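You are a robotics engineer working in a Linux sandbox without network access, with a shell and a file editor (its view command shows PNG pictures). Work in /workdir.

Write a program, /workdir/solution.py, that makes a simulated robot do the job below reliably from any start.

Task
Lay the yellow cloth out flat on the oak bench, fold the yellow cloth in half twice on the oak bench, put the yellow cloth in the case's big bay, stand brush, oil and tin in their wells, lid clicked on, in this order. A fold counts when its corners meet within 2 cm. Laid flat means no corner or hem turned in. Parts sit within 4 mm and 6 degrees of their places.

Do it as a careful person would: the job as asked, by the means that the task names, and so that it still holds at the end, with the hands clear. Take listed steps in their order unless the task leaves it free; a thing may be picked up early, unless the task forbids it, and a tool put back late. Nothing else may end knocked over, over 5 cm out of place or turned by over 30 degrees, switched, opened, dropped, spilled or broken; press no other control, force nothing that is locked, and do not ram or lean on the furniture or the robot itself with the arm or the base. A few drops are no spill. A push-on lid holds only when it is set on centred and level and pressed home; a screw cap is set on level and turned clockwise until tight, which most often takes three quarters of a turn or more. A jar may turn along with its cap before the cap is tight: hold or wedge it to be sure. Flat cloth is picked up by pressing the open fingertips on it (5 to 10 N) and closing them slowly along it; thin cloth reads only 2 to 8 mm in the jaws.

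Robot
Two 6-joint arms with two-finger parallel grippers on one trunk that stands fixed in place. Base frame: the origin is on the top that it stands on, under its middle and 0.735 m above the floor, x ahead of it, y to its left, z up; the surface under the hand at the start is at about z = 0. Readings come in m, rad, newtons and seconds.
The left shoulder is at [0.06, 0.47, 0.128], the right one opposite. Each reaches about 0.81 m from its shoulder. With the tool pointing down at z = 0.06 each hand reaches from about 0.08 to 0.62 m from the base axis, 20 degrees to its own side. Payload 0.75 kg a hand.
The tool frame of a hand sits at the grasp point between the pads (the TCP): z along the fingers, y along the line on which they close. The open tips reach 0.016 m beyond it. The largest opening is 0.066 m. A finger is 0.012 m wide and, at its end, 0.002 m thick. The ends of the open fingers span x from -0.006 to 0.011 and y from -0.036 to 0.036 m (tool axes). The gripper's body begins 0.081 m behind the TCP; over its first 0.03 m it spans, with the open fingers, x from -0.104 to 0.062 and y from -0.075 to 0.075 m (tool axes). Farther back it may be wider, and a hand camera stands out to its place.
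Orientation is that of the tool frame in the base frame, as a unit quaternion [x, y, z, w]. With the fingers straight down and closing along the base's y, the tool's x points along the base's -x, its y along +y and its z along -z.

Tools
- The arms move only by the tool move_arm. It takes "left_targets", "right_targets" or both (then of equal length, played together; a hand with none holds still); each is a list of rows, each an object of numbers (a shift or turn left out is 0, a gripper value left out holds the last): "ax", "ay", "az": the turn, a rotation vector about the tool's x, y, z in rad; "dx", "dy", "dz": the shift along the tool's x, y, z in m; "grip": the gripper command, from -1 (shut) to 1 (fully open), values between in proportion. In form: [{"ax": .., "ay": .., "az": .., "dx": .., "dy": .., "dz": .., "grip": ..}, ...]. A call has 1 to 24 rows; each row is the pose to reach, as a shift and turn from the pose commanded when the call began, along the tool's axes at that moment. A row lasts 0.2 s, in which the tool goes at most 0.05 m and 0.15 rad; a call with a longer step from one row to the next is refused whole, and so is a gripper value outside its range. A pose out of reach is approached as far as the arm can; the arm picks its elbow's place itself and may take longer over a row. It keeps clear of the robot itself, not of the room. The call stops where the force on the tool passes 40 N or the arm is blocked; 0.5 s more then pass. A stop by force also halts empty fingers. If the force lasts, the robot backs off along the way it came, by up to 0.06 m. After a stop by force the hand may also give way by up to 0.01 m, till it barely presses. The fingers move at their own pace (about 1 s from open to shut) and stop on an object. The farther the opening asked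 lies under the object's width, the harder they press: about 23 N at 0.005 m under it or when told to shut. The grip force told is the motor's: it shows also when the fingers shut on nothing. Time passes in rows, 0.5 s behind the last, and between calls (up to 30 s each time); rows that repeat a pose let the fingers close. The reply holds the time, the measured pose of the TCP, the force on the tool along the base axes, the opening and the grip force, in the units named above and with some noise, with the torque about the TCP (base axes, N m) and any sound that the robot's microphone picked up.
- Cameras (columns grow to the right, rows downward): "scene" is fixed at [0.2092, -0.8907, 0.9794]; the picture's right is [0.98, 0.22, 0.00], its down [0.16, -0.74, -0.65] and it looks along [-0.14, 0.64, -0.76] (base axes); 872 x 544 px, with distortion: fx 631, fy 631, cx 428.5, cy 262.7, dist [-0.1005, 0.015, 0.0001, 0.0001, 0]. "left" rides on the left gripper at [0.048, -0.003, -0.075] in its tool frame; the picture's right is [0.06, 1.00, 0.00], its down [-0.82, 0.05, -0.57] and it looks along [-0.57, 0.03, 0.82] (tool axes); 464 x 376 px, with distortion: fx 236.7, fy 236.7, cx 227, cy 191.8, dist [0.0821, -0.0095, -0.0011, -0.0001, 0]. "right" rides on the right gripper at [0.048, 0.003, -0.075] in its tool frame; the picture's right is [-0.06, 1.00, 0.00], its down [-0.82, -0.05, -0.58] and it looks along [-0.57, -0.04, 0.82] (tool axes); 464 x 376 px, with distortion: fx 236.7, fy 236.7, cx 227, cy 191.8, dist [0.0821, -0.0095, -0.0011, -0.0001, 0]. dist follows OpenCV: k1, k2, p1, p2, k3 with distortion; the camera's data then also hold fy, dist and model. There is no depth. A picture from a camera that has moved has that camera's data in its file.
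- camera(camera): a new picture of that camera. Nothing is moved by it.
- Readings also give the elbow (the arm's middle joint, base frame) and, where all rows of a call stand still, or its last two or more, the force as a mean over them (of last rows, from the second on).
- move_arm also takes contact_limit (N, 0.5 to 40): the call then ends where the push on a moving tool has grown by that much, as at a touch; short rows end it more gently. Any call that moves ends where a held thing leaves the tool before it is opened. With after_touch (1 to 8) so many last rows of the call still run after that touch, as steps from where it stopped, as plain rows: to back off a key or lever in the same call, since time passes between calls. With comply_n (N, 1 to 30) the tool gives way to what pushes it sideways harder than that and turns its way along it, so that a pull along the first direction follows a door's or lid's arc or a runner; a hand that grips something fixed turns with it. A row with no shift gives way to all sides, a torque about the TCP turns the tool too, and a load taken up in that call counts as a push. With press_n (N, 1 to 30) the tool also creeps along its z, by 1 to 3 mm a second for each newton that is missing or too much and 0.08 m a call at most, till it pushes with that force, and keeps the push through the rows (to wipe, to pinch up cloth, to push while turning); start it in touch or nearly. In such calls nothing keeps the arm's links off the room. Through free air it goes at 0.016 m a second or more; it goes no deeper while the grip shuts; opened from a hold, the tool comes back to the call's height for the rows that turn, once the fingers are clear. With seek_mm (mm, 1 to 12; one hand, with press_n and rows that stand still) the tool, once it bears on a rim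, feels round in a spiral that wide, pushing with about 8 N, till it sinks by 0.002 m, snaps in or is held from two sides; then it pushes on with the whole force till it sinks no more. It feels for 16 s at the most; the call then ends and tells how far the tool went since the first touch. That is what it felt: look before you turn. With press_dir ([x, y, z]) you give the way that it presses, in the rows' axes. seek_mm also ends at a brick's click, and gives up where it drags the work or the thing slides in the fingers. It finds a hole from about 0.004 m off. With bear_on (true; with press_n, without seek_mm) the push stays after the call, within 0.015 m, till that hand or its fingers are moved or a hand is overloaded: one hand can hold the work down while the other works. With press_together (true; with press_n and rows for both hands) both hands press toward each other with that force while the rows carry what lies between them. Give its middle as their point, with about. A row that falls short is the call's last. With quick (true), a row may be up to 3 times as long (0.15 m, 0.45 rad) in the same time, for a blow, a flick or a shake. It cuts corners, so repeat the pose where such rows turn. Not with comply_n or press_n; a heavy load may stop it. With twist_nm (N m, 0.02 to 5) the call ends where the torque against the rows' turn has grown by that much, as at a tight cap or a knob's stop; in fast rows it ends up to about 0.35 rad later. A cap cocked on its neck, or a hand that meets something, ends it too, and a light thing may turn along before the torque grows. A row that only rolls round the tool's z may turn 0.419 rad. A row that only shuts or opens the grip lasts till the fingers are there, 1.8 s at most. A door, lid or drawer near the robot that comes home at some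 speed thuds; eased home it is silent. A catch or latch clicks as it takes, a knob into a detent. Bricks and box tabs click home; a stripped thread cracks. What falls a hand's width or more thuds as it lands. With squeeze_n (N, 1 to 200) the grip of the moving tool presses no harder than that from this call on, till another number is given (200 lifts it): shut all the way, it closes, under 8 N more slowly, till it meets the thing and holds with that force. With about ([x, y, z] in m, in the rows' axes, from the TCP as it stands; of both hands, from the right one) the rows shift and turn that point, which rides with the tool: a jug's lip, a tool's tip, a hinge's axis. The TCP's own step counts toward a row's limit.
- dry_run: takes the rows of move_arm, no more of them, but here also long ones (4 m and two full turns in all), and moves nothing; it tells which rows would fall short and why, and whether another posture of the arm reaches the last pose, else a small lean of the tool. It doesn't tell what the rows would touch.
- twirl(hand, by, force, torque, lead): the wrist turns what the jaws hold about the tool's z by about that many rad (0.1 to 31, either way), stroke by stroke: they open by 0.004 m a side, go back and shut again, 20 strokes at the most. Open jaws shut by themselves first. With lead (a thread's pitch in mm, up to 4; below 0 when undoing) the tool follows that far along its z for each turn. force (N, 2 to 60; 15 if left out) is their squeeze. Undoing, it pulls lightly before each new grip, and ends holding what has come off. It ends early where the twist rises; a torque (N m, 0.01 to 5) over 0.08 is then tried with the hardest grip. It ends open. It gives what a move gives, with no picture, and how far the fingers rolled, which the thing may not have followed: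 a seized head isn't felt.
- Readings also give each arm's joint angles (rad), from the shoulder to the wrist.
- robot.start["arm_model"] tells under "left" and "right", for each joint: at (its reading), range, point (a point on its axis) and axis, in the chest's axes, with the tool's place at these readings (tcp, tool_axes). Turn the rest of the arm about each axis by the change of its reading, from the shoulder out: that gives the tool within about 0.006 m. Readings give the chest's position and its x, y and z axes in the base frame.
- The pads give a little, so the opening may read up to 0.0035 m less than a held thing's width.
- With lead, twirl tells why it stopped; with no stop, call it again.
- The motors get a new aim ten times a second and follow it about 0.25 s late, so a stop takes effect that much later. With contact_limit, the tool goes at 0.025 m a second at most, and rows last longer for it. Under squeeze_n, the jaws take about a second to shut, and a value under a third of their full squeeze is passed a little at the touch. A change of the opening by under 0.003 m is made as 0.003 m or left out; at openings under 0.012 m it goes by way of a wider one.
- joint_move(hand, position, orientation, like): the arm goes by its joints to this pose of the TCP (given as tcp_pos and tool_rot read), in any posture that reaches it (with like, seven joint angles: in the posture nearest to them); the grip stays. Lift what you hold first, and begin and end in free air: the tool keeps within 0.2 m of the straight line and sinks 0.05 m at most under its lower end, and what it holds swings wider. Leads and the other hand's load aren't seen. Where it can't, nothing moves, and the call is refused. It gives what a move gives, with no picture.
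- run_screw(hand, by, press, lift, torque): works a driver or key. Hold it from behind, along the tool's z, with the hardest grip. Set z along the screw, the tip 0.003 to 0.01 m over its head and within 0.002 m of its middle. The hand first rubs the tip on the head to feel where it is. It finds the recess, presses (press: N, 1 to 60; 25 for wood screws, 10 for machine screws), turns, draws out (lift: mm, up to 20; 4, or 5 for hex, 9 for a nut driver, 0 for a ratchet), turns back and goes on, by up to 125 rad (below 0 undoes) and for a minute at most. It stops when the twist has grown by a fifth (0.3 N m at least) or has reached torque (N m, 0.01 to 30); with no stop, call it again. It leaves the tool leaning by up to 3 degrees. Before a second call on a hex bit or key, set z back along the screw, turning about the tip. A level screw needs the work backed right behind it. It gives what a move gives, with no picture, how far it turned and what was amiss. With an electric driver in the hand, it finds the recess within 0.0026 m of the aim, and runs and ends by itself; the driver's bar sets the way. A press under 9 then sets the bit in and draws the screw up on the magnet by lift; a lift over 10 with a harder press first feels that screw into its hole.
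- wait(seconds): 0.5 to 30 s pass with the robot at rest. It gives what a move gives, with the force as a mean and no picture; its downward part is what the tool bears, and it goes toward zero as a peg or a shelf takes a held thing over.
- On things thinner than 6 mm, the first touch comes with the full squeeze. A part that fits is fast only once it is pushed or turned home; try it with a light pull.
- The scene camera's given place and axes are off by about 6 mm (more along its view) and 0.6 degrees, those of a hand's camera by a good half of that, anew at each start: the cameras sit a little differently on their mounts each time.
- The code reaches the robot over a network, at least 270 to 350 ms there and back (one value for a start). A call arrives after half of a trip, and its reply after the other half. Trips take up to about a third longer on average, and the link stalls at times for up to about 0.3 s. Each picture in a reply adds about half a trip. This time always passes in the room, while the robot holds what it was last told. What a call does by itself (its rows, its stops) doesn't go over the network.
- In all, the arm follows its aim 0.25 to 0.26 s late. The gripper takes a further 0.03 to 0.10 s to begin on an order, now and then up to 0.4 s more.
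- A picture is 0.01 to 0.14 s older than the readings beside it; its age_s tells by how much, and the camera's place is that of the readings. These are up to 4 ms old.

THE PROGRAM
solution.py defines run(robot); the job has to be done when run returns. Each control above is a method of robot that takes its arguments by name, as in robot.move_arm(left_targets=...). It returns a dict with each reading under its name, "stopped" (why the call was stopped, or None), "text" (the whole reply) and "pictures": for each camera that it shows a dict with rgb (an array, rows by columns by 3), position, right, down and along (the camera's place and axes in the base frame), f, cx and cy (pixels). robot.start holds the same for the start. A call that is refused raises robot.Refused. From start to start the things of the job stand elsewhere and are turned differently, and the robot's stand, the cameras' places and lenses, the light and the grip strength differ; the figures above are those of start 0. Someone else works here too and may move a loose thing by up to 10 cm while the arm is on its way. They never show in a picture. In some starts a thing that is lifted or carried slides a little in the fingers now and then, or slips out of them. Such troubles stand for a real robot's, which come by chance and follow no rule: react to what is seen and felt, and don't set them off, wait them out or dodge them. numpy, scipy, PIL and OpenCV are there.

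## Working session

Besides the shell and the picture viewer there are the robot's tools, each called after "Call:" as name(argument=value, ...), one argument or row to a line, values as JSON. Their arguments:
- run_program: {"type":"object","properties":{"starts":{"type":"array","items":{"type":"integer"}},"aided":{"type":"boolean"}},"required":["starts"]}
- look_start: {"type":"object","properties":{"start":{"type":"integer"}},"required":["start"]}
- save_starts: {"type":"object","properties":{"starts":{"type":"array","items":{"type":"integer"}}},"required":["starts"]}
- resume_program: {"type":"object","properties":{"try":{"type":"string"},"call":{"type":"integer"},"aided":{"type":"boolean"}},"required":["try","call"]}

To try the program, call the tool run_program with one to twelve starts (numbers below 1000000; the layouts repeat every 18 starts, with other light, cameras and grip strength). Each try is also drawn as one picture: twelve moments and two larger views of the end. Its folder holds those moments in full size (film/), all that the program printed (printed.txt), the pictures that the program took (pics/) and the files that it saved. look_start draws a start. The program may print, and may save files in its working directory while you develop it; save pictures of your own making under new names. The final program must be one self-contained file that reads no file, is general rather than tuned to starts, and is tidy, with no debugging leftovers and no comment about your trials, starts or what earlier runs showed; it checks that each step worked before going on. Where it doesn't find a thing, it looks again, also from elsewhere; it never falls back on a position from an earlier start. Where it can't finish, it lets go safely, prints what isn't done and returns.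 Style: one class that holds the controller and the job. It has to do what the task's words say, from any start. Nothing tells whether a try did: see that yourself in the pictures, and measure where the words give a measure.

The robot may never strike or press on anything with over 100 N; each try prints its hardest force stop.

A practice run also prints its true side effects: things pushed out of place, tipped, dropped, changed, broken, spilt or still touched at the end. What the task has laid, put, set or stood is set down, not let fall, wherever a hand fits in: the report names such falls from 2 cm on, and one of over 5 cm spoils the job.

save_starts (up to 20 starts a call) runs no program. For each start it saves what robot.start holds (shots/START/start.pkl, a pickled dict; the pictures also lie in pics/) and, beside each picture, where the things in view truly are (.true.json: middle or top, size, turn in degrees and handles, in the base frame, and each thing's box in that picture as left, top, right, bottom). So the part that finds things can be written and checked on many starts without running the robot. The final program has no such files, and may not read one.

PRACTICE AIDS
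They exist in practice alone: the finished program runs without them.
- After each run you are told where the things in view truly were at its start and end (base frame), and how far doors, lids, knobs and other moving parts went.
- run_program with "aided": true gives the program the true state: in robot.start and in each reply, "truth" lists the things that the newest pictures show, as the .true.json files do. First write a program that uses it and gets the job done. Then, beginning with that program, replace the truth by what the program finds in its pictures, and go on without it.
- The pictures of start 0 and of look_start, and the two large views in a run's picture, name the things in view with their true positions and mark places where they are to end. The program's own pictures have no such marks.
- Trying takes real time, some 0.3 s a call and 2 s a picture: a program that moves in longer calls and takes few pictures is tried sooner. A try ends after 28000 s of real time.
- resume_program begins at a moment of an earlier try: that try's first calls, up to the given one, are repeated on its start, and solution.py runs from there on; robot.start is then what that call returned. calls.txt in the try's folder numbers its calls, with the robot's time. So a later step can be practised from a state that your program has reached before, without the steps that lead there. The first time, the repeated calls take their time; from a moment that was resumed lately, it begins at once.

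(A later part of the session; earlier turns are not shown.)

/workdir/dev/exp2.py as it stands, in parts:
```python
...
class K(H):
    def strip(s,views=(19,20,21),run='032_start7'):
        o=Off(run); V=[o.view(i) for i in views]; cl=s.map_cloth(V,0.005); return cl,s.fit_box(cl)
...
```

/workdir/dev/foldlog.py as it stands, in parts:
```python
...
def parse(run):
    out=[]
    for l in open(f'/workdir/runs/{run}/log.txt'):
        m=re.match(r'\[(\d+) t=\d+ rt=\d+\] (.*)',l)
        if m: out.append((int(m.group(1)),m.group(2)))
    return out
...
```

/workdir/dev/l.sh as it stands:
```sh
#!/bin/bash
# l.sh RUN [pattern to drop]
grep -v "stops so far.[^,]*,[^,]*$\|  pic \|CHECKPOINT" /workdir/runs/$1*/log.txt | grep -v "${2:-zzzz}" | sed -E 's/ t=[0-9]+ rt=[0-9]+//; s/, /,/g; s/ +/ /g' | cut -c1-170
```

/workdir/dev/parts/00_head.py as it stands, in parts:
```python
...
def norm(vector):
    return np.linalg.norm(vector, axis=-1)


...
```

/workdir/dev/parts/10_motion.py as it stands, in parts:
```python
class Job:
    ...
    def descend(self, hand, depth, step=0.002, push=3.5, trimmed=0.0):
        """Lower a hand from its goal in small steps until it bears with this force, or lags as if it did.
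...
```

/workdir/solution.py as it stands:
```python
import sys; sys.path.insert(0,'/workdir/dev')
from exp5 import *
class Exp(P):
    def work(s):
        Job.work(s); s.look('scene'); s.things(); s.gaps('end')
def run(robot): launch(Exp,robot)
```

Call:
run_program(
  starts=[1,2,3,4,5,6,11,12,13,14],
  aided=true,
)

```text
start 1: the program ran to its end; ended at 1317 s after 577 calls; force stops 0; side effects: none; picture: runs/052_start1/film.png
truly, at the start (base frame, m): yellow cloth middle [0.249, 0.031, 0.011], its own corners [[0.173, 0.045, 0.001], [0.193, -0.045, 0.001], [0.315, -0.023, 0.004], [0.277, 0.191, 0.001]], 33% lying open; oak bench top [0.225, 0.035, 0.0], turned -90.0 degrees; case's big bay top [0.287, -0.29, 0.005], turned -90.0 degrees; small wax tin middle [0.006, 0.218, 0.013], turned -139.0 degrees; small oil bottle middle [0.153, 0.14, 0.04], turned -56.0 degrees; round polish brush middle [0.242, 0.228, 0.032], turned -42.0 degrees; small wax tin lid middle [0.231, 0.431, 0.006], turned 65.0 degrees; small carton of corners middle [0.59, -0.481, 0.025], turned -86.0 degrees; small carton of zip pulls middle [0.59, -0.403, 0.029], turned -90.0 degrees; small carton of sliders middle [0.59, -0.325, 0.033], turned -93.0 degrees; care case middle [0.24, -0.29, 0.016], turned -90.0 degrees; small carton of toggles middle [0.59, 0.331, 0.025], turned -85.0 degrees; small carton of clasps middle [0.59, 0.409, 0.029], turned -93.0 degrees; small carton of strap ends middle [0.59, 0.487, 0.033], turned -91.0 degrees
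truly, at the end (base frame, m): yellow cloth middle [0.282, 0.039, 0.001], its own corners [[0.122, -0.111, 0.001], [0.406, -0.086, 0.001], [0.441, 0.192, 0.002], [0.129, 0.194, 0.001]], 98% lying open; oak bench top [0.225, 0.035, 0.0], turned -90.0 degrees; case's big bay top [0.287, -0.29, 0.005], turned -90.0 degrees; small wax tin middle [0.305, 0.499, 0.013], turned -27.0 degrees; round polish brush middle [0.33, 0.399, 0.032], turned -4.0 degrees; small wax tin lid middle [0.231, 0.431, 0.006], turned 65.0 degrees; small carton of clasps middle [0.59, 0.409, 0.029], turned -93.0 degrees; small carton of key rings middle [0.59, 0.565, 0.025], turned -86.0 degrees; small carton of corners middle [0.59, -0.481, 0.025], turned -86.0 degrees; small carton of toggles middle [0.59, 0.331, 0.025], turned -85.0 degrees; small carton of zip pulls middle [0.59, -0.403, 0.029], turned -90.0 degrees; small carton of sliders middle [0.59, -0.325, 0.033], turned -93.0 degrees; care case middle [0.24, -0.29, 0.016], turned -90.0 degrees
Stopped: the cloth could not be laid flat, folded and put in the bay. Not packed: cloth, brush, oil, tin, lid.

start 2: the program ran to its end; ended at 1237 s after 529 calls; force stops 0; side effects: none; picture: runs/052_start2/film.png
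truly, at the start (base frame, m): yellow cloth middle [0.191, 0.071, 0.016], its own corners [[0.175, 0.096, 0.001], [0.123, 0.018, 0.001], [0.254, -0.007, 0.001], [0.268, 0.199, 0.002]], 30% lying open; case's big bay top [0.287, -0.29, 0.005], turned -90.0 degrees; small wax tin middle [0.169, 0.306, 0.013], turned -39.0 degrees; small oil bottle middle [0.013, 0.286, 0.04], turned 151.0 degrees; round polish brush middle [0.383, 0.238, 0.032], turned 80.0 degrees; small wax tin lid middle [0.306, 0.433, 0.006], turned -13.0 degrees; small carton of corners middle [0.59, -0.481, 0.025], turned -86.0 degrees; small carton of zip pulls middle [0.59, -0.403, 0.029], turned -90.0 degrees; small carton of sliders middle [0.59, -0.325, 0.033], turned -93.0 degrees; small carton of clasps middle [0.59, 0.409, 0.029], turned -93.0 degrees; small carton of toggles middle [0.59, 0.331, 0.025], turned -85.0 degrees; small carton of strap ends middle [0.59, 0.487, 0.033], turned -91.0 degrees; care case middle [0.24, -0.29, 0.016], turned -90.0 degrees; small carton of key rings middle [0.59, 0.565, 0.025], turned -86.0 degrees
truly, at the end (base frame, m): yellow cloth middle [0.207, 0.064, 0.002], its own corners [[0.326, -0.086, 0.001], [0.201, -0.09, 0.016], [0.218, 0.209, 0.002], [0.312, 0.223, 0.001]], 65% lying open; oak bench top [0.225, 0.035, 0.0], turned -90.0 degrees; case's big bay top [0.287, -0.29, 0.005], turned -90.0 degrees; small wax tin middle [0.401, 0.398, 0.013], turned 11.0 degrees; small wax tin lid middle [0.306, 0.433, 0.006], turned -13.0 degrees; small carton of strap ends middle [0.59, 0.487, 0.033], turned -91.0 degrees; small carton of clasps middle [0.59, 0.409, 0.029], turned -93.0 degrees; small carton of key rings middle [0.59, 0.565, 0.025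], turned -86.0 degrees; small carton of corners middle [0.59, -0.481, 0.025], turned -86.0 degrees; small carton of toggles middle [0.59, 0.331, 0.025], turned -85.0 degrees; small carton of zip pulls middle [0.59, -0.403, 0.029], turned -90.0 degrees; small carton of sliders middle [0.59, -0.325, 0.033], turned -93.0 degrees; care case middle [0.24, -0.29, 0.016], turned -90.0 degrees
Stopped: the cloth could not be laid flat, folded and put in the bay. Not packed: cloth, brush, oil, tin, lid.

start 3: the program ran to its end; ended at 590 s after 296 calls; force stops 0; side effects: none; picture: runs/052_start3/film.png
truly, at the start (base frame, m): yellow cloth middle [0.19, 0.047, 0.019], its own corners [[0.139, 0.078, 0.001], [0.138, -0.014, 0.001], [0.257, 0.028, 0.001], [0.238, 0.2, 0.001]], 28% lying open; oak bench top [0.225, 0.035, 0.0], turned -90.0 degrees; case's big bay top [0.287, -0.29, 0.005], turned -90.0 degrees; small wax tin middle [0.013, 0.24, 0.013], turned -141.0 degrees; small oil bottle middle [0.24, 0.362, 0.04], turned -108.0 degrees; round polish brush middle [0.26, 0.246, 0.032], turned 51.0 degrees; small wax tin lid middle [0.233, 0.436, 0.006], turned -157.0 degrees; small carton of corners middle [0.59, -0.481, 0.025], turned -86.0 degrees; small carton of zip pulls middle [0.59, -0.403, 0.029], turned -90.0 degrees; small carton of sliders middle [0.59, -0.325, 0.033], turned -93.0 degrees; care case middle [0.24, -0.29, 0.016], turned -90.0 degrees; small carton of toggles middle [0.59, 0.331, 0.025], turned -85.0 degrees; small carton of clasps middle [0.59, 0.409, 0.029], turned -93.0 degrees; small carton of strap ends middle [0.59, 0.487, 0.033], turned -91.0 degrees; small carton of key rings middle [0.59, 0.565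, 0.025], turned -86.0 degrees
truly, at the end (base frame, m): yellow cloth middle [0.254, -0.071, 0.004], its own corners [[0.335, -0.013, 0.013], [0.322, 0.004, 0.001], [0.342, -0.006, 0.006], [0.334, -0.018, 0.011]], 27% lying open; oak bench top [0.225, 0.035, 0.0], turned -90.0 degrees; case's big bay top [0.286, -0.293, 0.005], turned -90.0 degrees; small wax tin middle [0.326, 0.497, 0.013], turned -47.0 degrees; small oil bottle middle [0.24, 0.362, 0.04], turned -108.0 degrees; round polish brush middle [0.347, 0.399, 0.032], turned 86.0 degrees; small wax tin lid middle [0.233, 0.436, 0.006], turned -157.0 degrees; small carton of strap ends middle [0.59, 0.487, 0.033], turned -91.0 degrees; small carton of clasps middle [0.59, 0.409, 0.029], turned -93.0 degrees; small carton of corners middle [0.59, -0.481, 0.025], turned -86.0 degrees; small carton of key rings middle [0.59, 0.565, 0.025], turned -86.0 degrees; small carton of toggles middle [0.59, 0.331, 0.025], turned -85.0 degrees; small carton of zip pulls middle [0.59, -0.403, 0.029], turned -90.0 degrees; small carton of sliders middle [0.59, -0.325, 0.033], turned -93.0 degrees; care case middle [0.239, -0.293, 0.016], turned -90.0 degrees
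Stopped: the cloth could not be laid flat, folded and put in the bay. Not packed: cloth, brush, oil, tin, lid.

start 4: the program ran to its end; ended at 1332 s after 578 calls; force stops 0; side effects: none; picture: runs/052_start4/film.png
truly, at the start (base frame, m): yellow cloth middle [0.21, 0.066, 0.022], its own corners [[0.178, 0.1, 0.001], [0.143, -0.011, 0.001], [0.245, 0.009, 0.001], [0.289, 0.169, 0.001]], 26% lying open; oak bench top [0.225, 0.035, 0.0], turned -90.0 degrees; case's big bay top [0.287, -0.29, 0.005], turned -90.0 degrees; small wax tin middle [0.179, 0.327, 0.013], turned 1.0 degrees; small oil bottle middle [0.396, 0.329, 0.04], turned -97.0 degrees; round polish brush middle [0.12, 0.235, 0.032], turned 133.0 degrees; small wax tin lid middle [0.021, 0.256, 0.006], turned -70.0 degrees; small carton of corners middle [0.59, -0.481, 0.025], turned -86.0 degrees; small carton of zip pulls middle [0.59, -0.403, 0.029], turned -90.0 degrees; small carton of sliders middle [0.59, -0.325, 0.033], turned -93.0 degrees; care case middle [0.24, -0.29, 0.016], turned -90.0 degrees; small carton of toggles middle [0.59, 0.331, 0.025], turned -85.0 degrees
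truly, at the end (base frame, m): yellow cloth middle [0.23, 0.041, 0.002], its own corners [[0.366, -0.113, 0.001], [0.364, 0.178, 0.011], [0.189, 0.196, 0.004], [0.157, -0.111, 0.004]], 79% lying open; oak bench top [0.225, 0.035, 0.0], turned -90.0 degrees; case's big bay top [0.287, -0.29, 0.005], turned -90.0 degrees; small wax tin middle [0.275, 0.398, 0.013], turned 34.0 degrees; small oil bottle middle [0.402, 0.399, 0.04], turned -87.0 degrees; small carton of clasps middle [0.59, 0.409, 0.029], turned -93.0 degrees; small carton of corners middle [0.59, -0.481, 0.025], turned -86.0 degrees; small carton of key rings middle [0.59, 0.565, 0.025], turned -86.0 degrees; small carton of toggles middle [0.59, 0.331, 0.025], turned -85.0 degrees; small carton of zip pulls middle [0.59, -0.403, 0.029], turned -90.0 degrees; small carton of sliders middle [0.59, -0.325, 0.033], turned -93.0 degrees; care case middle [0.24, -0.29, 0.016], turned -90.0 degrees
Stopped: the cloth could not be laid flat, folded and put in the bay. Not packed: cloth, brush, oil, tin, lid.

start 5: the program ran to its end; ended at 1221 s after 541 calls; force stops 0; side effects: none; picture: runs/052_start5/film.png
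truly, at the start (base frame, m): yellow cloth middle [0.269, 0.05, 0.014], its own corners [[0.238, 0.076, 0.001], [0.211, -0.003, 0.001], [0.359, 0.028, 0.001], [0.29, 0.2, 0.002]], 33% lying open; case's big bay top [0.287, -0.29, 0.005], turned -90.0 degrees; small wax tin middle [0.04, 0.143, 0.013], turned -170.0 degrees; small oil bottle middle [0.092, 0.254, 0.04], turned -79.0 degrees; round polish brush middle [0.123, 0.165, 0.032], turned 13.0 degrees; small wax tin lid middle [0.352, 0.395, 0.006], turned 38.0 degrees; small carton of corners middle [0.59, -0.481, 0.025], turned -86.0 degrees; small carton of zip pulls middle [0.59, -0.403, 0.029], turned -90.0 degrees; small carton of sliders middle [0.59, -0.325, 0.033], turned -93.0 degrees; small carton of toggles middle [0.59, 0.331, 0.025], turned -85.0 degrees; care case middle [0.24, -0.29, 0.016], turned -90.0 degrees; small carton of clasps middle [0.59, 0.409, 0.029], turned -93.0 degrees; small carton of strap ends middle [0.59, 0.487, 0.033], turned -91.0 degrees
truly, at the end (base frame, m): yellow cloth middle [0.345, 0.071, 0.001], its own corners [[0.196, 0.228, 0.008], [0.48, 0.201, 0.001], [0.49, -0.083, 0.017], [0.191, -0.066, 0.001]], 97% lying open; oak bench top [0.225, 0.035, 0.0], turned -90.0 degrees; small wax tin middle [0.441, 0.402, 0.013], turned -121.0 degrees; small oil bottle middle [0.268, 0.45, 0.04], turned -6.0 degrees; round polish brush middle [0.366, 0.5, 0.032], turned 96.0 degrees; small wax tin lid middle [0.352, 0.395, 0.006], turned 38.0 degrees; small carton of strap ends middle [0.59, 0.487, 0.033], turned -91.0 degrees; small carton of clasps middle [0.59, 0.409, 0.029], turned -93.0 degrees; small carton of corners middle [0.59, -0.481, 0.025], turned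 -86.0 degrees; small carton of key rings middle [0.59, 0.565, 0.025], turned -86.0 degrees; small carton of toggles middle [0.59, 0.331, 0.025], turned -85.0 degrees; small carton of zip pulls middle [0.59, -0.403, 0.029], turned -90.0 degrees; small carton of sliders middle [0.59, -0.325, 0.033], turned -93.0 degrees; care case middle [0.24, -0.29, 0.016], turned -90.0 degrees
Stopped: the cloth could not be laid flat, folded and put in the bay. Not packed: cloth, brush, oil, tin, lid.

start 6: the program ran to its end; ended at 1282 s after 549 calls; force stops 0; side effects: none; picture: runs/052_start6/film.png
truly, at the start (base frame, m): yellow cloth middle [0.309, 0.033, 0.013], its own corners [[0.282, 0.065, 0.001], [0.224, -0.008, 0.001], [0.347, -0.029, 0.001], [0.393, 0.16, 0.001]], 32% lying open; oak bench top [0.225, 0.035, 0.0], turned -90.0 degrees; small wax tin middle [0.09, 0.083, 0.013], turned -143.0 degrees; small oil bottle middle [0.367, 0.392, 0.04], turned -118.0 degrees; round polish brush middle [0.249, 0.447, 0.032], turned -102.0 degrees; small wax tin lid middle [0.169, 0.206, 0.006], turned -66.0 degrees; small carton of corners middle [0.59, -0.481, 0.025], turned -86.0 degrees; small carton of zip pulls middle [0.59, -0.403, 0.029], turned -90.0 degrees; small carton of sliders middle [0.59, -0.325, 0.033], turned -93.0 degrees; small carton of toggles middle [0.59, 0.331, 0.025], turned -85.0 degrees; care case middle [0.24, -0.29, 0.016], turned -90.0 degrees; small carton of clasps middle [0.59, 0.409, 0.029], turned -93.0 degrees; small carton of strap ends middle [0.59, 0.487, 0.033], turned -91.0 degrees
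truly, at the end (base frame, m): yellow cloth middle [0.27, -0.014, 0.004], its own corners [[0.345, 0.062, 0.002], [0.31, 0.057, 0.003], [0.338, 0.055, 0.017], [0.328, 0.043, 0.003]], 26% lying open; oak bench top [0.225, 0.035, 0.0], turned -90.0 degrees; case's big bay top [0.287, -0.29, 0.005], turned -90.0 degrees; small wax tin middle [0.434, 0.498, 0.013], turned -144.0 degrees; small oil bottle middle [0.367, 0.392, 0.04], turned -118.0 degrees; round polish brush middle [0.249, 0.447, 0.032], turned -102.0 degrees; small wax tin lid middle [0.337, 0.497, 0.006], turned 8.0 degrees; small carton of strap ends middle [0.59, 0.487, 0.033], turned -91.0 degrees; small carton of clasps middle [0.59, 0.409, 0.029], turned -93.0 degrees; small carton of key rings middle [0.59, 0.565, 0.025], turned -86.0 degrees; small carton of corners middle [0.59, -0.481, 0.025], turned -86.0 degrees; small carton of toggles middle [0.59, 0.331, 0.025], turned -85.0 degrees; small carton of zip pulls middle [0.59, -0.403, 0.029], turned -90.0 degrees; small carton of sliders middle [0.59, -0.325, 0.033], turned -93.0 degrees; care case middle [0.24, -0.29, 0.016], turned -90.0 degrees
Stopped: the cloth could not be laid flat, folded and put in the bay. Not packed: cloth, brush, oil, tin, lid.

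start 11: the program ran to its end; ended at 1295 s after 563 calls; force stops 0; side effects: none; picture: runs/052_start11/film.png
truly, at the start (base frame, m): yellow cloth middle [0.262, 0.014, 0.014], its own corners [[0.227, 0.037, 0.001], [0.194, -0.055, 0.001], [0.356, -0.072, 0.001], [0.321, 0.162, 0.001]], 34% lying open; oak bench top [0.225, 0.035, 0.0], turned -90.0 degrees; case's big bay top [0.287, -0.29, 0.005], turned -90.0 degrees; small wax tin middle [0.248, 0.258, 0.013], turned -9.0 degrees; small oil bottle middle [0.001, 0.182, 0.04], turned 151.0 degrees; round polish brush middle [0.134, 0.104, 0.032], turned 6.0 degrees; small wax tin lid middle [0.45, 0.129, 0.006], turned -77.0 degrees; small carton of corners middle [0.59, -0.481, 0.025], turned -86.0 degrees; small carton of zip pulls middle [0.59, -0.403, 0.029], turned -90.0 degrees; small carton of sliders middle [0.59, -0.325, 0.033], turned -93.0 degrees; care case middle [0.24, -0.29, 0.016], turned -90.0 degrees; small carton of toggles middle [0.59, 0.331, 0.025], turned -85.0 degrees; small carton of clasps middle [0.59, 0.409, 0.029], turned -93.0 degrees
truly, at the end (base frame, m): yellow cloth middle [0.358, 0.025, 0.001], its own corners [[0.22, -0.14, 0.001], [0.485, -0.079, 0.001], [0.502, 0.195, 0.007], [0.191, 0.161, 0.001]], 97% lying open; oak bench top [0.225, 0.035, 0.0], turned -90.0 degrees; case's big bay top [0.287, -0.29, 0.005], turned -90.0 degrees; small wax tin middle [0.283, 0.399, 0.013], turned 22.0 degrees; small oil bottle middle [0.286, 0.499, 0.04], turned -96.0 degrees; round polish brush middle [0.383, 0.398, 0.032], turned 72.0 degrees; small carton of strap ends middle [0.59, 0.487, 0.033], turned -91.0 degrees; small carton of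 clasps middle [0.59, 0.409, 0.029], turned -93.0 degrees; small carton of key rings middle [0.59, 0.565, 0.025], turned -86.0 degrees; small carton of corners middle [0.59, -0.481, 0.025], turned -86.0 degrees; small carton of toggles middle [0.59, 0.331, 0.025], turned -85.0 degrees; small carton of zip pulls middle [0.59, -0.403, 0.029], turned -90.0 degrees; small carton of sliders middle [0.59, -0.325, 0.033], turned -93.0 degrees; care case middle [0.24, -0.29, 0.016], turned -90.0 degrees
Stopped: the cloth could not be laid flat, folded and put in the bay. Not packed: cloth, brush, oil, tin, lid.

start 12: the program ran to its end; ended at 1131 s after 498 calls; force stops 0; side effects: none; picture: runs/052_start12/film.png
truly, at the start (base frame, m): yellow cloth middle [0.286, 0.046, 0.013], its own corners [[0.247, 0.059, 0.001], [0.229, -0.032, 0.001], [0.37, -0.006, 0.001], [0.307, 0.205, 0.001]], 35% lying open; oak bench top [0.225, 0.035, 0.0], turned -90.0 degrees; case's big bay top [0.287, -0.29, 0.005], turned -90.0 degrees; small wax tin middle [0.012, 0.25, 0.013], turned 136.0 degrees; small oil bottle middle [0.212, 0.328, 0.04], turned 148.0 degrees; round polish brush middle [0.36, 0.214, 0.032], turned 44.0 degrees; small wax tin lid middle [0.218, 0.407, 0.006], turned -63.0 degrees; small carton of corners middle [0.59, -0.481, 0.025], turned -86.0 degrees; small carton of zip pulls middle [0.59, -0.403, 0.029], turned -90.0 degrees; small carton of sliders middle [0.59, -0.325, 0.033], turned -93.0 degrees; care case middle [0.24, -0.29, 0.016], turned -90.0 degrees; small carton of toggles middle [0.59, 0.331, 0.025], turned -85.0 degrees
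truly, at the end (base frame, m): yellow cloth middle [0.258, 0.037, 0.002], its own corners [[0.097, -0.107, 0.001], [0.13, 0.182, 0.001], [0.42, 0.183, 0.001], [0.387, -0.099, 0.001]], 97% lying open; oak bench top [0.225, 0.035, 0.0], turned -90.0 degrees; case's big bay top [0.287, -0.29, 0.005], turned -90.0 degrees; small wax tin middle [0.37, 0.502, 0.013], turned -96.0 degrees; small oil bottle middle [0.27, 0.504, 0.04], turned -162.0 degrees; round polish brush middle [0.373, 0.404, 0.032], turned 71.0 degrees; small wax tin lid middle [0.218, 0.407, 0.006], turned -63.0 degrees; small carton of strap ends middle [0.59, 0.487, 0.033], turned -91.0 degrees; small carton of key rings middle [0.59, 0.565, 0.025], turned -86.0 degrees; small carton of corners middle [0.59, -0.481, 0.025], turned -86.0 degrees; small carton of toggles middle [0.59, 0.331, 0.025], turned -85.0 degrees; small carton of zip pulls middle [0.59, -0.403, 0.029], turned -90.0 degrees; small carton of sliders middle [0.59, -0.325, 0.033], turned -93.0 degrees; care case middle [0.24, -0.29, 0.016], turned -90.0 degrees
Stopped: the cloth could not be laid flat, folded and put in the bay. Not packed: cloth, brush, oil, tin, lid.

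start 13: the program ran to its end; ended at 1267 s after 542 calls; force stops 0; side effects: none; picture: runs/052_start13/film.png
truly, at the start (base frame, m): yellow cloth middle [0.238, 0.033, 0.016], its own corners [[0.206, 0.069, 0.001], [0.161, -0.026, 0.001], [0.299, -0.038, 0.001], [0.265, 0.174, 0.002]], 30% lying open; oak bench top [0.225, 0.035, 0.0], turned -90.0 degrees; small wax tin middle [-0.005, 0.255, 0.013], turned 74.0 degrees; small oil bottle middle [0.24, 0.317, 0.04], turned -78.0 degrees; round polish brush middle [0.412, 0.261, 0.032], turned -137.0 degrees; small wax tin lid middle [0.277, 0.457, 0.006], turned 69.0 degrees; small carton of corners middle [0.59, -0.481, 0.025], turned -86.0 degrees; small carton of zip pulls middle [0.59, -0.403, 0.029], turned -90.0 degrees; small carton of sliders middle [0.59, -0.325, 0.033], turned -93.0 degrees; care case middle [0.24, -0.29, 0.016], turned -90.0 degrees; small carton of toggles middle [0.59, 0.331, 0.025], turned -85.0 degrees; small carton of clasps middle [0.59, 0.409, 0.029], turned -93.0 degrees
truly, at the end (base frame, m): yellow cloth middle [0.258, -0.027, 0.004], its own corners [[0.318, 0.049, 0.017], [0.32, 0.031, 0.001], [0.342, 0.044, 0.004], [0.304, 0.038, 0.003]], 26% lying open; oak bench top [0.225, 0.035, 0.0], turned -90.0 degrees; case's big bay top [0.287, -0.29, 0.005], turned -90.0 degrees; small wax tin middle [0.382, 0.495, 0.013], turned -173.0 degrees; small oil bottle middle [0.356, 0.395, 0.04], turned -52.0 degrees; round polish brush middle [0.455, 0.396, 0.032], turned -117.0 degrees; small wax tin lid middle [0.277, 0.457, 0.006], turned 69.0 degrees; small carton of strap ends middle [0.59, 0.487, 0.033], turned -91.0 degrees; small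 carton of clasps middle [0.59, 0.409, 0.029], turned -93.0 degrees; small carton of key rings middle [0.59, 0.565, 0.025], turned -86.0 degrees; small carton of corners middle [0.59, -0.481, 0.025], turned -86.0 degrees; small carton of toggles middle [0.59, 0.331, 0.025], turned -85.0 degrees; small carton of zip pulls middle [0.59, -0.403, 0.029], turned -90.0 degrees; small carton of sliders middle [0.59, -0.325, 0.033], turned -93.0 degrees; care case middle [0.24, -0.29, 0.016], turned -90.0 degrees
Stopped: the cloth could not be laid flat, folded and put in the bay. Not packed: cloth, brush, oil, tin, lid.

start 14: the program ran to its end; ended at 1258 s after 549 calls; force stops 0; side effects: none; picture: runs/052_start14/film.png
truly, at the start (base frame, m): yellow cloth middle [0.25, 0.006, 0.016], its own corners [[0.222, 0.043, 0.001], [0.184, -0.024, 0.001], [0.31, -0.057, 0.001], [0.319, 0.133, 0.002]], 30% lying open; oak bench top [0.225, 0.035, 0.0], turned -90.0 degrees; case's big bay top [0.287, -0.29, 0.005], turned -90.0 degrees; small wax tin middle [0.15, 0.326, 0.013], turned -158.0 degrees; small oil bottle middle [0.229, 0.303, 0.04], turned -89.0 degrees; round polish brush middle [0.45, 0.31, 0.032], turned 25.0 degrees; small wax tin lid middle [0.22, 0.422, 0.006], turned -60.0 degrees; small carton of corners middle [0.59, -0.481, 0.025], turned -86.0 degrees; small carton of zip pulls middle [0.59, -0.403, 0.029], turned -90.0 degrees; small carton of sliders middle [0.59, -0.325, 0.033], turned -93.0 degrees; care case middle [0.24, -0.29, 0.016], turned -90.0 degrees; small carton of toggles middle [0.59, 0.331, 0.025], turned -85.0 degrees; small carton of clasps middle [0.59, 0.409, 0.029], turned -93.0 degrees
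truly, at the end (base frame, m): yellow cloth middle [0.341, 0.058, 0.001], its own corners [[0.185, 0.216, 0.005], [0.198, -0.08, 0.001], [0.495, -0.098, 0.011], [0.472, 0.19, 0.001]], 97% lying open; oak bench top [0.225, 0.035, 0.0], turned -90.0 degrees; small wax tin middle [0.15, 0.326, 0.013], turned -158.0 degrees; small oil bottle middle [0.279, 0.5, 0.04], turned -37.0 degrees; round polish brush middle [0.452, 0.399, 0.032], turned 35.0 degrees; small wax tin lid middle [0.22, 0.422, 0.006], turned -60.0 degrees; small carton of strap ends middle [0.59, 0.487, 0.033], turned -91.0 degrees; small carton of clasps middle [0.59, 0.409, 0.029], turned -93.0 degrees; small carton of key rings middle [0.59, 0.565, 0.025], turned -86.0 degrees; small carton of corners middle [0.59, -0.481, 0.025], turned -86.0 degrees; small carton of toggles middle [0.59, 0.331, 0.025], turned -85.0 degrees; small carton of zip pulls middle [0.59, -0.403, 0.029], turned -90.0 degrees; small carton of sliders middle [0.59, -0.325, 0.033], turned -93.0 degrees; care case middle [0.24, -0.29, 0.016], turned -90.0 degrees
Stopped: the cloth could not be laid flat, folded and put in the bay. Not packed: cloth, brush, oil, tin, lid.
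```

```bash
cd /workdir; cat dev/seg.py dev/foldlog.py; for k in 1 2 3; do echo == $k; dev/l.sh 052_start$k/ | grep "STATE\|GAPS \(half\|folded\|bay\|raised\)\|left behind\|False\| ! \|tight\|span" | sed 's/CLOTH span/span/; s/\[\[.*//' | cut -c1-135; done
```

```text
import sys,re
from foldlog import parse
def seg(run,a,b,skip='GAPS|CHECKPOINT|pic |sighted'):
    for n,t in parse(run):
        if a<=n<=b and not re.search(skip,t):
            t=re.sub(r"'stops so far[^']*',? ?|np.float64|array",'',t)
            if t.strip() in("! []","! ['']"): continue
            print(n,re.sub(r' +',' ',t).replace(', ',',')[:150])
if __name__=='__main__':
    for a in sys.argv[2:]:
        k,lo,hi=a.split(':'); print('==',k); seg(f'{sys.argv[1]}_start{k}',int(lo),int(hi))
import sys,re,ast,numpy as np
def parse(run):
    out=[]
    for l in open(f'/workdir/runs/{run}/log.txt'):
        m=re.match(r'\[(\d+) t=\d+ rt=\d+\] (.*)',l)
        if m: out.append((int(m.group(1)),m.group(2)))
    return out
if __name__=='__main__':
  for k in sys.argv[2].split(','):
    run=f'{sys.argv[1]}_start{k}'; L=parse(run); made=None
    for i,(n,t) in enumerate(L):
        if t.startswith('STATE'): st=t.split(); made=st[2]
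        if t.startswith('CLOTH'):
            tag=t.split()[1]; C=np.array(ast.literal_eval(re.search(r'\[\[.*\]\]',t).group(0)))
            if tag=='hang':
                top=np.argsort(-C[:,2])[:2]; top=top[np.argsort(-C[top,1])]
                if made=='0':
                    bot=[j for j in range(4) if j not in top]; bot.sort(key=lambda j:-C[j,1]); s=f'{k}@{n} '
            if made=='0' and tag in('half','down','ironed','folded'):
                if tag=='half': s+=f'half {C[bot,:2].tolist()} '; B=C[bot]
                else: s+=f"{tag[0]} {(C[top]-C[bot])[:,:2].tolist()} "
                if tag=='folded': print((s+f' botmoved {(C[bot]-B)[:,:2].tolist()} z {C[top,2].tolist()}').replace(', ',','))
== 1
== 2
== 3grep: /workdir/runs/052_start1/*/log.txt: No such file or directory
grep: /workdir/runs/052_start2/*/log.txt: No such file or directory
grep: /workdir/runs/052_start3/*/log.txt: No such file or directory
```

```bash
cd /workdir && sed -i 's#runs/$1\*/log#runs/$1/log#' dev/l.sh && cat > dev/summ.py <<'E'
import sys,re,ast,numpy as np
from foldlog import parse
from itertools import combinations
def summ(run):
    out=''
    for n,t in parse(run):
        if t.startswith('CLOTH'):
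            C=np.array(ast.literal_eval(re.search(r'\[\[.*\]\]',t).group(0)))
            d=sorted(int(np.linalg.norm(a-b)) for a,b in combinations(C,2))
            if ' span ' in t: out+=f' span{float(t.split()[2])*1e3:.0f}'
            tag=t.split()[1]
            if tag in('hang','half','raised','in'): out+=' '+tag
            if tag in('folded','bay'): out+=f' {tag}{d[:2] if d[2]>120 else [d[-1]]}'
        if t.startswith('STATE'):
            w=t.split(); m=re.search(r'\(\[(.*?)\], (\d+), \[(.*?)\]',t)
            out+=f"\n @{n} {w[2][0]}/{w[4][0]} {float(w[8])*100:.0f}% "+(f"[{m[1]}]b{m[2]} [{m[3]}]".replace(', ',',') if m and float(w[8])>.9 or m and w[4]!='None' else '')+' >'
        if t.startswith('pinch') and 'False' in t: out+=' miss'+t.split()[1][0].upper()
        if t.startswith('sighted') and 'None' in t: out+=' nosight'
        if t.startswith('left behind') and float(t.split()[-1])>.3: out+=' LB'+t.split()[2][0]+t.split()[-1][:4]
        if ' ! ' in ' '+t and 'heard' not in t: out+=' !'+t.strip()[4:34]
        if t.startswith('tight'): out+=' tight'
    return out
if __name__=='__main__':
    for k in sys.argv[2].split(','): print('==',k,summ(f'{sys.argv[1]}_start{k}'))
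E
cd dev; python3 summ.py 052 1,2,3,4,5
```

```text
== 1 
 @103 N/N 33%  > span208
 @135 N/N 91% [313,326,315,270]b26 [22,41,3,12] > span252
 @170 N/N 98% [313,308,315,316]b15 [9,3,30,5] > span277
 @206 N/N 99% [314,314,314,320]b12 [4,23,7,6] > span276
 @241 N/N 99% [317,310,316,313]b12 [6,5,28,3] > span279
 @275 N/N 99% [312,314,314,316]b11 [6,26,7,6] > span245
 @310 N/N 98% [315,312,315,313]b17 [7,4,28,5] > span272
 @343 N/N 97% [314,315,312,315]b16 [5,27,6,7] > span276
 @376 N/N 98% [315,307,316,313]b11 [7,4,27,3] > span264
 @412 N/N 98% [315,312,310,318]b12 [10,5,25,7] > span257
 @444 N/N 98% [314,311,313,316]b10 [11,6,24,9] > span274
 @479 N/N 99% [313,314,312,318]b10 [11,6,25,5] > span259
 @511 N/N 98% [314,310,311,316]b13 [10,7,27,6] > span278
 @548 N/N 98% [313,313,311,315]b10 [5,8,26,4] > span291
== 2 
 @73 N/N 30%  > span336
 @106 N/N 44%  > !stopped in row 3 (left hand):  span319
 @138 N/N 41%  > span342
 @168 N/N 46%  > span287
 @203 N/N 79%  > span276
 @237 0/N 97% [315,314,306,313]b10 [12,9,12,8] > hang half half half
 @278 N/0 74% [319,239,312,224]b5 [4,3,12,2] > span282
 @310 N/N 76%  > span289
 @344 0/N 97% [315,308,319,311]b8 [15,8,9,8] > hang half folded[21, 30]
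 @377 1/1 52% [154,322,156,318]b6 [3,8,10,7] > raised hang half half half
 @424 N/1 42% [157,263,202,206]b20 [5,3,22,1] > span130
 @451 N/N 60%  > span162
 @476 N/N 65%  > span176
 @504 N/N 64%  > span292
== 3 
 @65 N/N 28%  > nosight
 @74 N/N 28%  > span207
 @111 N/N 84%  > span282
 @149 0/N 98% [317,322,308,311]b7 [14,4,4,6] > tight missR tight hang half folded[5, 21]
 @185 1/1 51% [316,154,315,155]b6 [1,8,7,8] > raised hang half folded[26]
 @218 2/2 27% [157,173,161,157]b10 [6,10,12,3] > !right hand out of reach, appro
 @227 2/2 27% [158,174,160,157]b10 [6,10,12,2] > !right hand out of reach, appro
 @236 2/2 27% [158,174,160,157]b10 [6,10,12,2] > !right hand out of reach, appro
 @245 2/2 27% [157,173,160,157]b10 [6,9,12,2] > !right hand out of reach, appro
 @254 2/2 27% [158,173,160,157]b10 [6,10,11,2] > !right hand out of reach, appro
 @263 2/2 27% [158,174,160,157]b10 [6,10,11,2] > !right hand out of reach, appro
 @272 2/2 27% [157,174,161,157]b10 [6,10,11,2] > !right hand out of reach, appro
 @281 2/2 27% [158,173,160,157]b10 [6,10,11,2] > !right hand out of reach, appro
 @290 2/2 27% [158,174,160,157]b10 [6,10,12,2] > !right hand out of reach, appro
== 4 
 @99 N/N 26%  > span340
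 @136 N/N 40%  > span283
 @169 N/N 87%  > span292
 @202 N/N 86%  > span279
 @240 N/N 93% [311,311,312,314]b35 [3,3,54,8] > span279
 @276 0/N 97% [308,317,314,317]b4 [3,12,5,7] > hang half half half
 @317 N/0 72% [320,235,320,210]b12 [2,9,5,9] > span273
 @353 N/N 77%  > span291
 @390 N/N 81%  > span282
 @424 0/N 100% [315,326,313,317]b5 [4,9,7,3] > hang half folded[11, 14]
 @457 1/1 50% [322,154,323,155]b3 [0,6,3,4] > raised hang half half half
 @500 N/1 40% [167,238,162,249]b10 [4,3,5,24] > span98
 @525 N/N 38%  > span125
 @548 N/N 66%  > span278
== 5 
 @80 N/N 33%  > span341
 @118 N/N 50%  > span270
 @150 N/N 93% [312,280,315,315]b13 [1,1,15,9] > span282
 @183 N/N 97% [317,312,301,314]b16 [6,9,0,27] > span245
 @213 N/N 98% [313,310,312,315]b13 [6,13,13,26] > span283
 @249 N/N 98% [313,313,314,316]b8 [12,10,23,3] > span278
 @282 N/N 98% [311,317,308,315]b12 [12,2,24,3] > span284
 @318 N/N 98% [314,312,311,315]b9 [15,3,24,3] > span248 !right hand out of reach, appro
 @349 N/N 98% [309,317,317,312]b14 [16,6,23,2] > span275
 @385 N/N 99% [314,314,313,315]b13 [18,6,23,4] > span274
 @417 N/N 98% [313,317,307,316]b8 [13,5,24,2] > span277
 @452 N/N 98% [316,315,310,314]b9 [11,5,24,5] > span277
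 @485 N/N 96% [311,317,302,316]b14 [11,3,25,5] > span273
 @520 N/N 98% [314,315,309,314]b14 [17,3,26,6] > span243
```

```bash
cd /workdir/dev; python3 summ.py 052 6,11,12,13,14; cat maps.py close.py
```

```text
== 6 
 @74 N/N 32%  > span341
 @111 N/N 42%  > span286
 @144 N/N 64%  > span286
 @179 N/N 95% [316,288,315,317]b11 [20,1,18,8] > span287
 @214 0/N 99% [307,311,316,317]b7 [14,2,7,0] > hang half half half
 @254 N/0 78% [312,236,316,242]b6 [4,2,16,1] > span281
 @285 N/N 74%  > span279
 @318 0/N 98% [314,309,315,313]b6 [12,7,10,9] > hang half half half
 @358 N/0 75% [256,313,217,312]b10 [14,4,12,0] > span287
 @390 N/N 83%  > span283
 @421 N/N 83%  > span285
 @453 N/N 81%  > span281
 @488 0/N 97% [308,316,311,313]b5 [10,7,14,3] > hang half folded[16, 18]
 @518 1/1 47% [311,140,319,149]b8 [1,1,7,17] > raised hang half folded[35]
== 11 
 @105 N/N 34%  > span205
 @139 N/N 88%  > span237
 @171 N/N 97% [311,307,311,313]b16 [10,5,33,8] > span273
 @204 N/N 97% [307,311,314,316]b10 [4,23,11,9] > span265
 @237 N/N 98% [315,303,312,316]b19 [9,4,29,5] > span266
 @270 N/N 99% [312,309,313,314]b17 [8,9,26,7] > span252
 @305 N/N 98% [312,311,314,313]b14 [6,9,21,5] > span270
 @338 N/N 100% [311,315,317,313]b10 [5,20,7,6] > span272
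 @371 N/N 98% [315,308,312,315]b14 [8,4,26,6] > span270
 @404 N/N 98% [314,309,315,316]b10 [7,8,23,6] > span248
 @436 N/N 97% [316,307,312,313]b18 [8,5,31,4] > span269
 @469 N/N 97% [314,310,315,314]b13 [9,9,27,6] > span244
 @502 N/N 98% [314,310,312,315]b23 [8,8,33,7] > span265
 @537 N/N 97% [308,312,316,312]b15 [8,28,9,7] > span276
== 12 
 @78 N/N 35%  > span347
 @114 N/N 43%  > span276
 @147 N/N 84%  > span274
 @178 N/N 90%  > span269
 @214 N/N 99% [316,310,317,313]b8 [6,6,17,5] > span276
 @245 0/N 97% [303,308,318,316]b8 [12,12,11,8] > hang half folded[8, 8]
 @277 1/1 49% [322,153,309,156]b4 [6,4,2,6] > raised hang half folded[61]
 @308 2/2 29% [170,161,170,160]b13 [1,3,5,18] > raised in bay[68]
 @323 2/b 29% [181,160,179,153]b11 [6,4,9,14] >
 @326 N/N 29%  >
 @339 N/N 22%  > span234
 @369 N/N 48%  > span275
 @404 N/N 71%  > span230
 @432 N/N 84%  > span245
 @471 N/N 95% [300,311,310,309]b12 [9,22,9,14] > span280
== 13 
 @83 N/N 30%  > span299
 @119 N/N 46%  > span200
 @148 N/N 58%  > missL span240
 @192 N/N 66%  > span268
 @231 0/N 92% [310,292,296,311]b7 [12,7,1,13] > hang half folded[6, 9]
 @263 1/1 50% [320,149,315,153]b9 [1,4,6,15] > raised hang half folded[43]
 @295 N/2 28% [161,159,176,176]b22 [1,2,6,27] > nosight
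 @319 2/N 26%  > span82
 @343 2/N 26%  > span199
 @376 N/N 32%  > span234
 @411 N/N 65%  > span224
 @442 N/N 65%  > span249
 @478 0/N 95% [310,310,310,306]b6 [13,5,13,6] > hang half folded[11, 24]
 @512 1/1 50% [317,155,312,153]b8 [3,5,2,10] > raised hang half folded[38]
== 14  !left hand out of reach, approa
 @72 N/N 30%  > span270
 @119 N/N 84%  > span275
 @153 0/N 98% [317,311,314,313]b5 [4,9,3,6] > hang half folded[9, 12]
 @187 N/1 48% [318,134,330,156]b4 [1,1,6,9] > span271
 @221 N/N 96% [305,318,313,316]b16 [8,10,29,14] > span276
 @254 N/N 98% [313,318,310,317]b12 [18,8,21,8] > span264
 @289 N/N 98% [313,320,308,316]b9 [11,6,23,8] > span263
 @324 N/N 98% [317,317,312,316]b10 [16,4,25,4] > span248
 @355 N/N 98% [311,318,316,316]b13 [15,8,30,5] > span266
 @388 N/N 98% [315,316,315,317]b16 [25,6,27,4] > span280
 @421 N/N 97% [314,318,306,315]b17 [13,6,27,4] > span263
 @454 N/N 97% [318,317,308,316]b19 [27,5,26,4] > span258
 @489 N/N 98% [315,317,311,316]b15 [27,8,23,5] > span250
 @524 N/N 98% [314,316,314,313]b13 [26,6,21,3] > span265
import sys; sys.path.insert(0,'/workdir/dev')
from hooks import *
from mont import mont
from show import findrun
def top(o,views,xr=(0.0,0.58),yr=(-0.22,0.30),z=0.003):
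    P=grid(xr,yr,0.001,z); best=np.zeros(P.shape[:2]); im=np.zeros(P.shape[:2]+(3,),np.uint8)
    for v in views:
        px=project(v,P); r=v.pos-P; w=(in_picture(v,px)&(sample(v.robot,px)<.5))*(r[...,2]/norm(r))**8/r[...,2]**3
        c=cv2.remap(v.rgb[...,::-1].copy(),px[...,0].astype(np.float32),px[...,1].astype(np.float32),cv2.INTER_LINEAR)
        im[w>best]=c[w>best]; best=np.maximum(best,w)
    return np.ascontiguousarray(im[::-1,::-1]),lambda p:(int(round((yr[1]-p[1])*1000-1)),int(round((xr[1]-p[0])*1000-1)))
if __name__=='__main__':
    ims=[]
    for run in sys.argv[1].split(','):
        run=findrun(run); o=Off(run)
        for j,m in enumerate(o.maps):
            if len(sys.argv)>4 and j not in [q%len(o.maps) for q in eval(sys.argv[4])]: continue
            V=[o.view(i) for i in m['views']]; cl=o.map_cloth(V); im,f=top(o,V)
            cv2.polylines(im,[np.array([f(p) for p in cl.outline])],True,(255,255,255),1)
            for t in o.cloth_tips(cl): cv2.putText(im,f'{t.score:.1f}',f(t.point-0.02*along(t.inward)+[0,.015]),0,.6,(0,255,0),2)
            for k,c in enumerate(m['truth']): cv2.circle(im,f(c),5,(255,0,0),2)
            for t in m['tips'] or []: cv2.arrowedLine(im,f(t.point),f(t.point+0.03*along(t.inward)),(0,0,255),2)
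            ims.append((im,f"{run.split('start')[1]}:{j} n={len(V)} {m.get('tag','')}"))
    cv2.imwrite('/workdir/tmp/a.png',mont(ims,int(sys.argv[2]),int(sys.argv[3])))
from hooks import *
from mont import mont
from show import findrun
ims=[]
for run in sys.argv[1].split(','):
  o=Off(findrun(run))
  for i in (eval(sys.argv[4]) if len(sys.argv)>4 else range(len(o.L))):
    if i>=len(o.L): continue
    v=o.view(i); im=v.rgb[...,::-1].copy(); cl=o.thing('cloth',i)
    if v.camera=='scene': continue
    if cl:
      for k,(u,w) in enumerate(project(v,cl['own_corners'])):
        if abs(u)<2000 and abs(w)<2000: cv2.circle(im,(int(u),int(w)),3,(255,0,0),1); cv2.putText(im,str(k),(int(u)+4,int(w)-4),0,.4,(255,0,0),1)
    ims.append((im[0:250,50:410],f'{i} {v.camera} {v.tag}'))
cv2.imwrite('/workdir/tmp/a.png',mont(ims,int(sys.argv[2]),int(sys.argv[3])))
```

```bash
cd /workdir/dev; python3 maps.py 052_start1,052_start5,052_start11,052_start14 4 400 "[2,3,4,5]"
```

```text
(no output)
```

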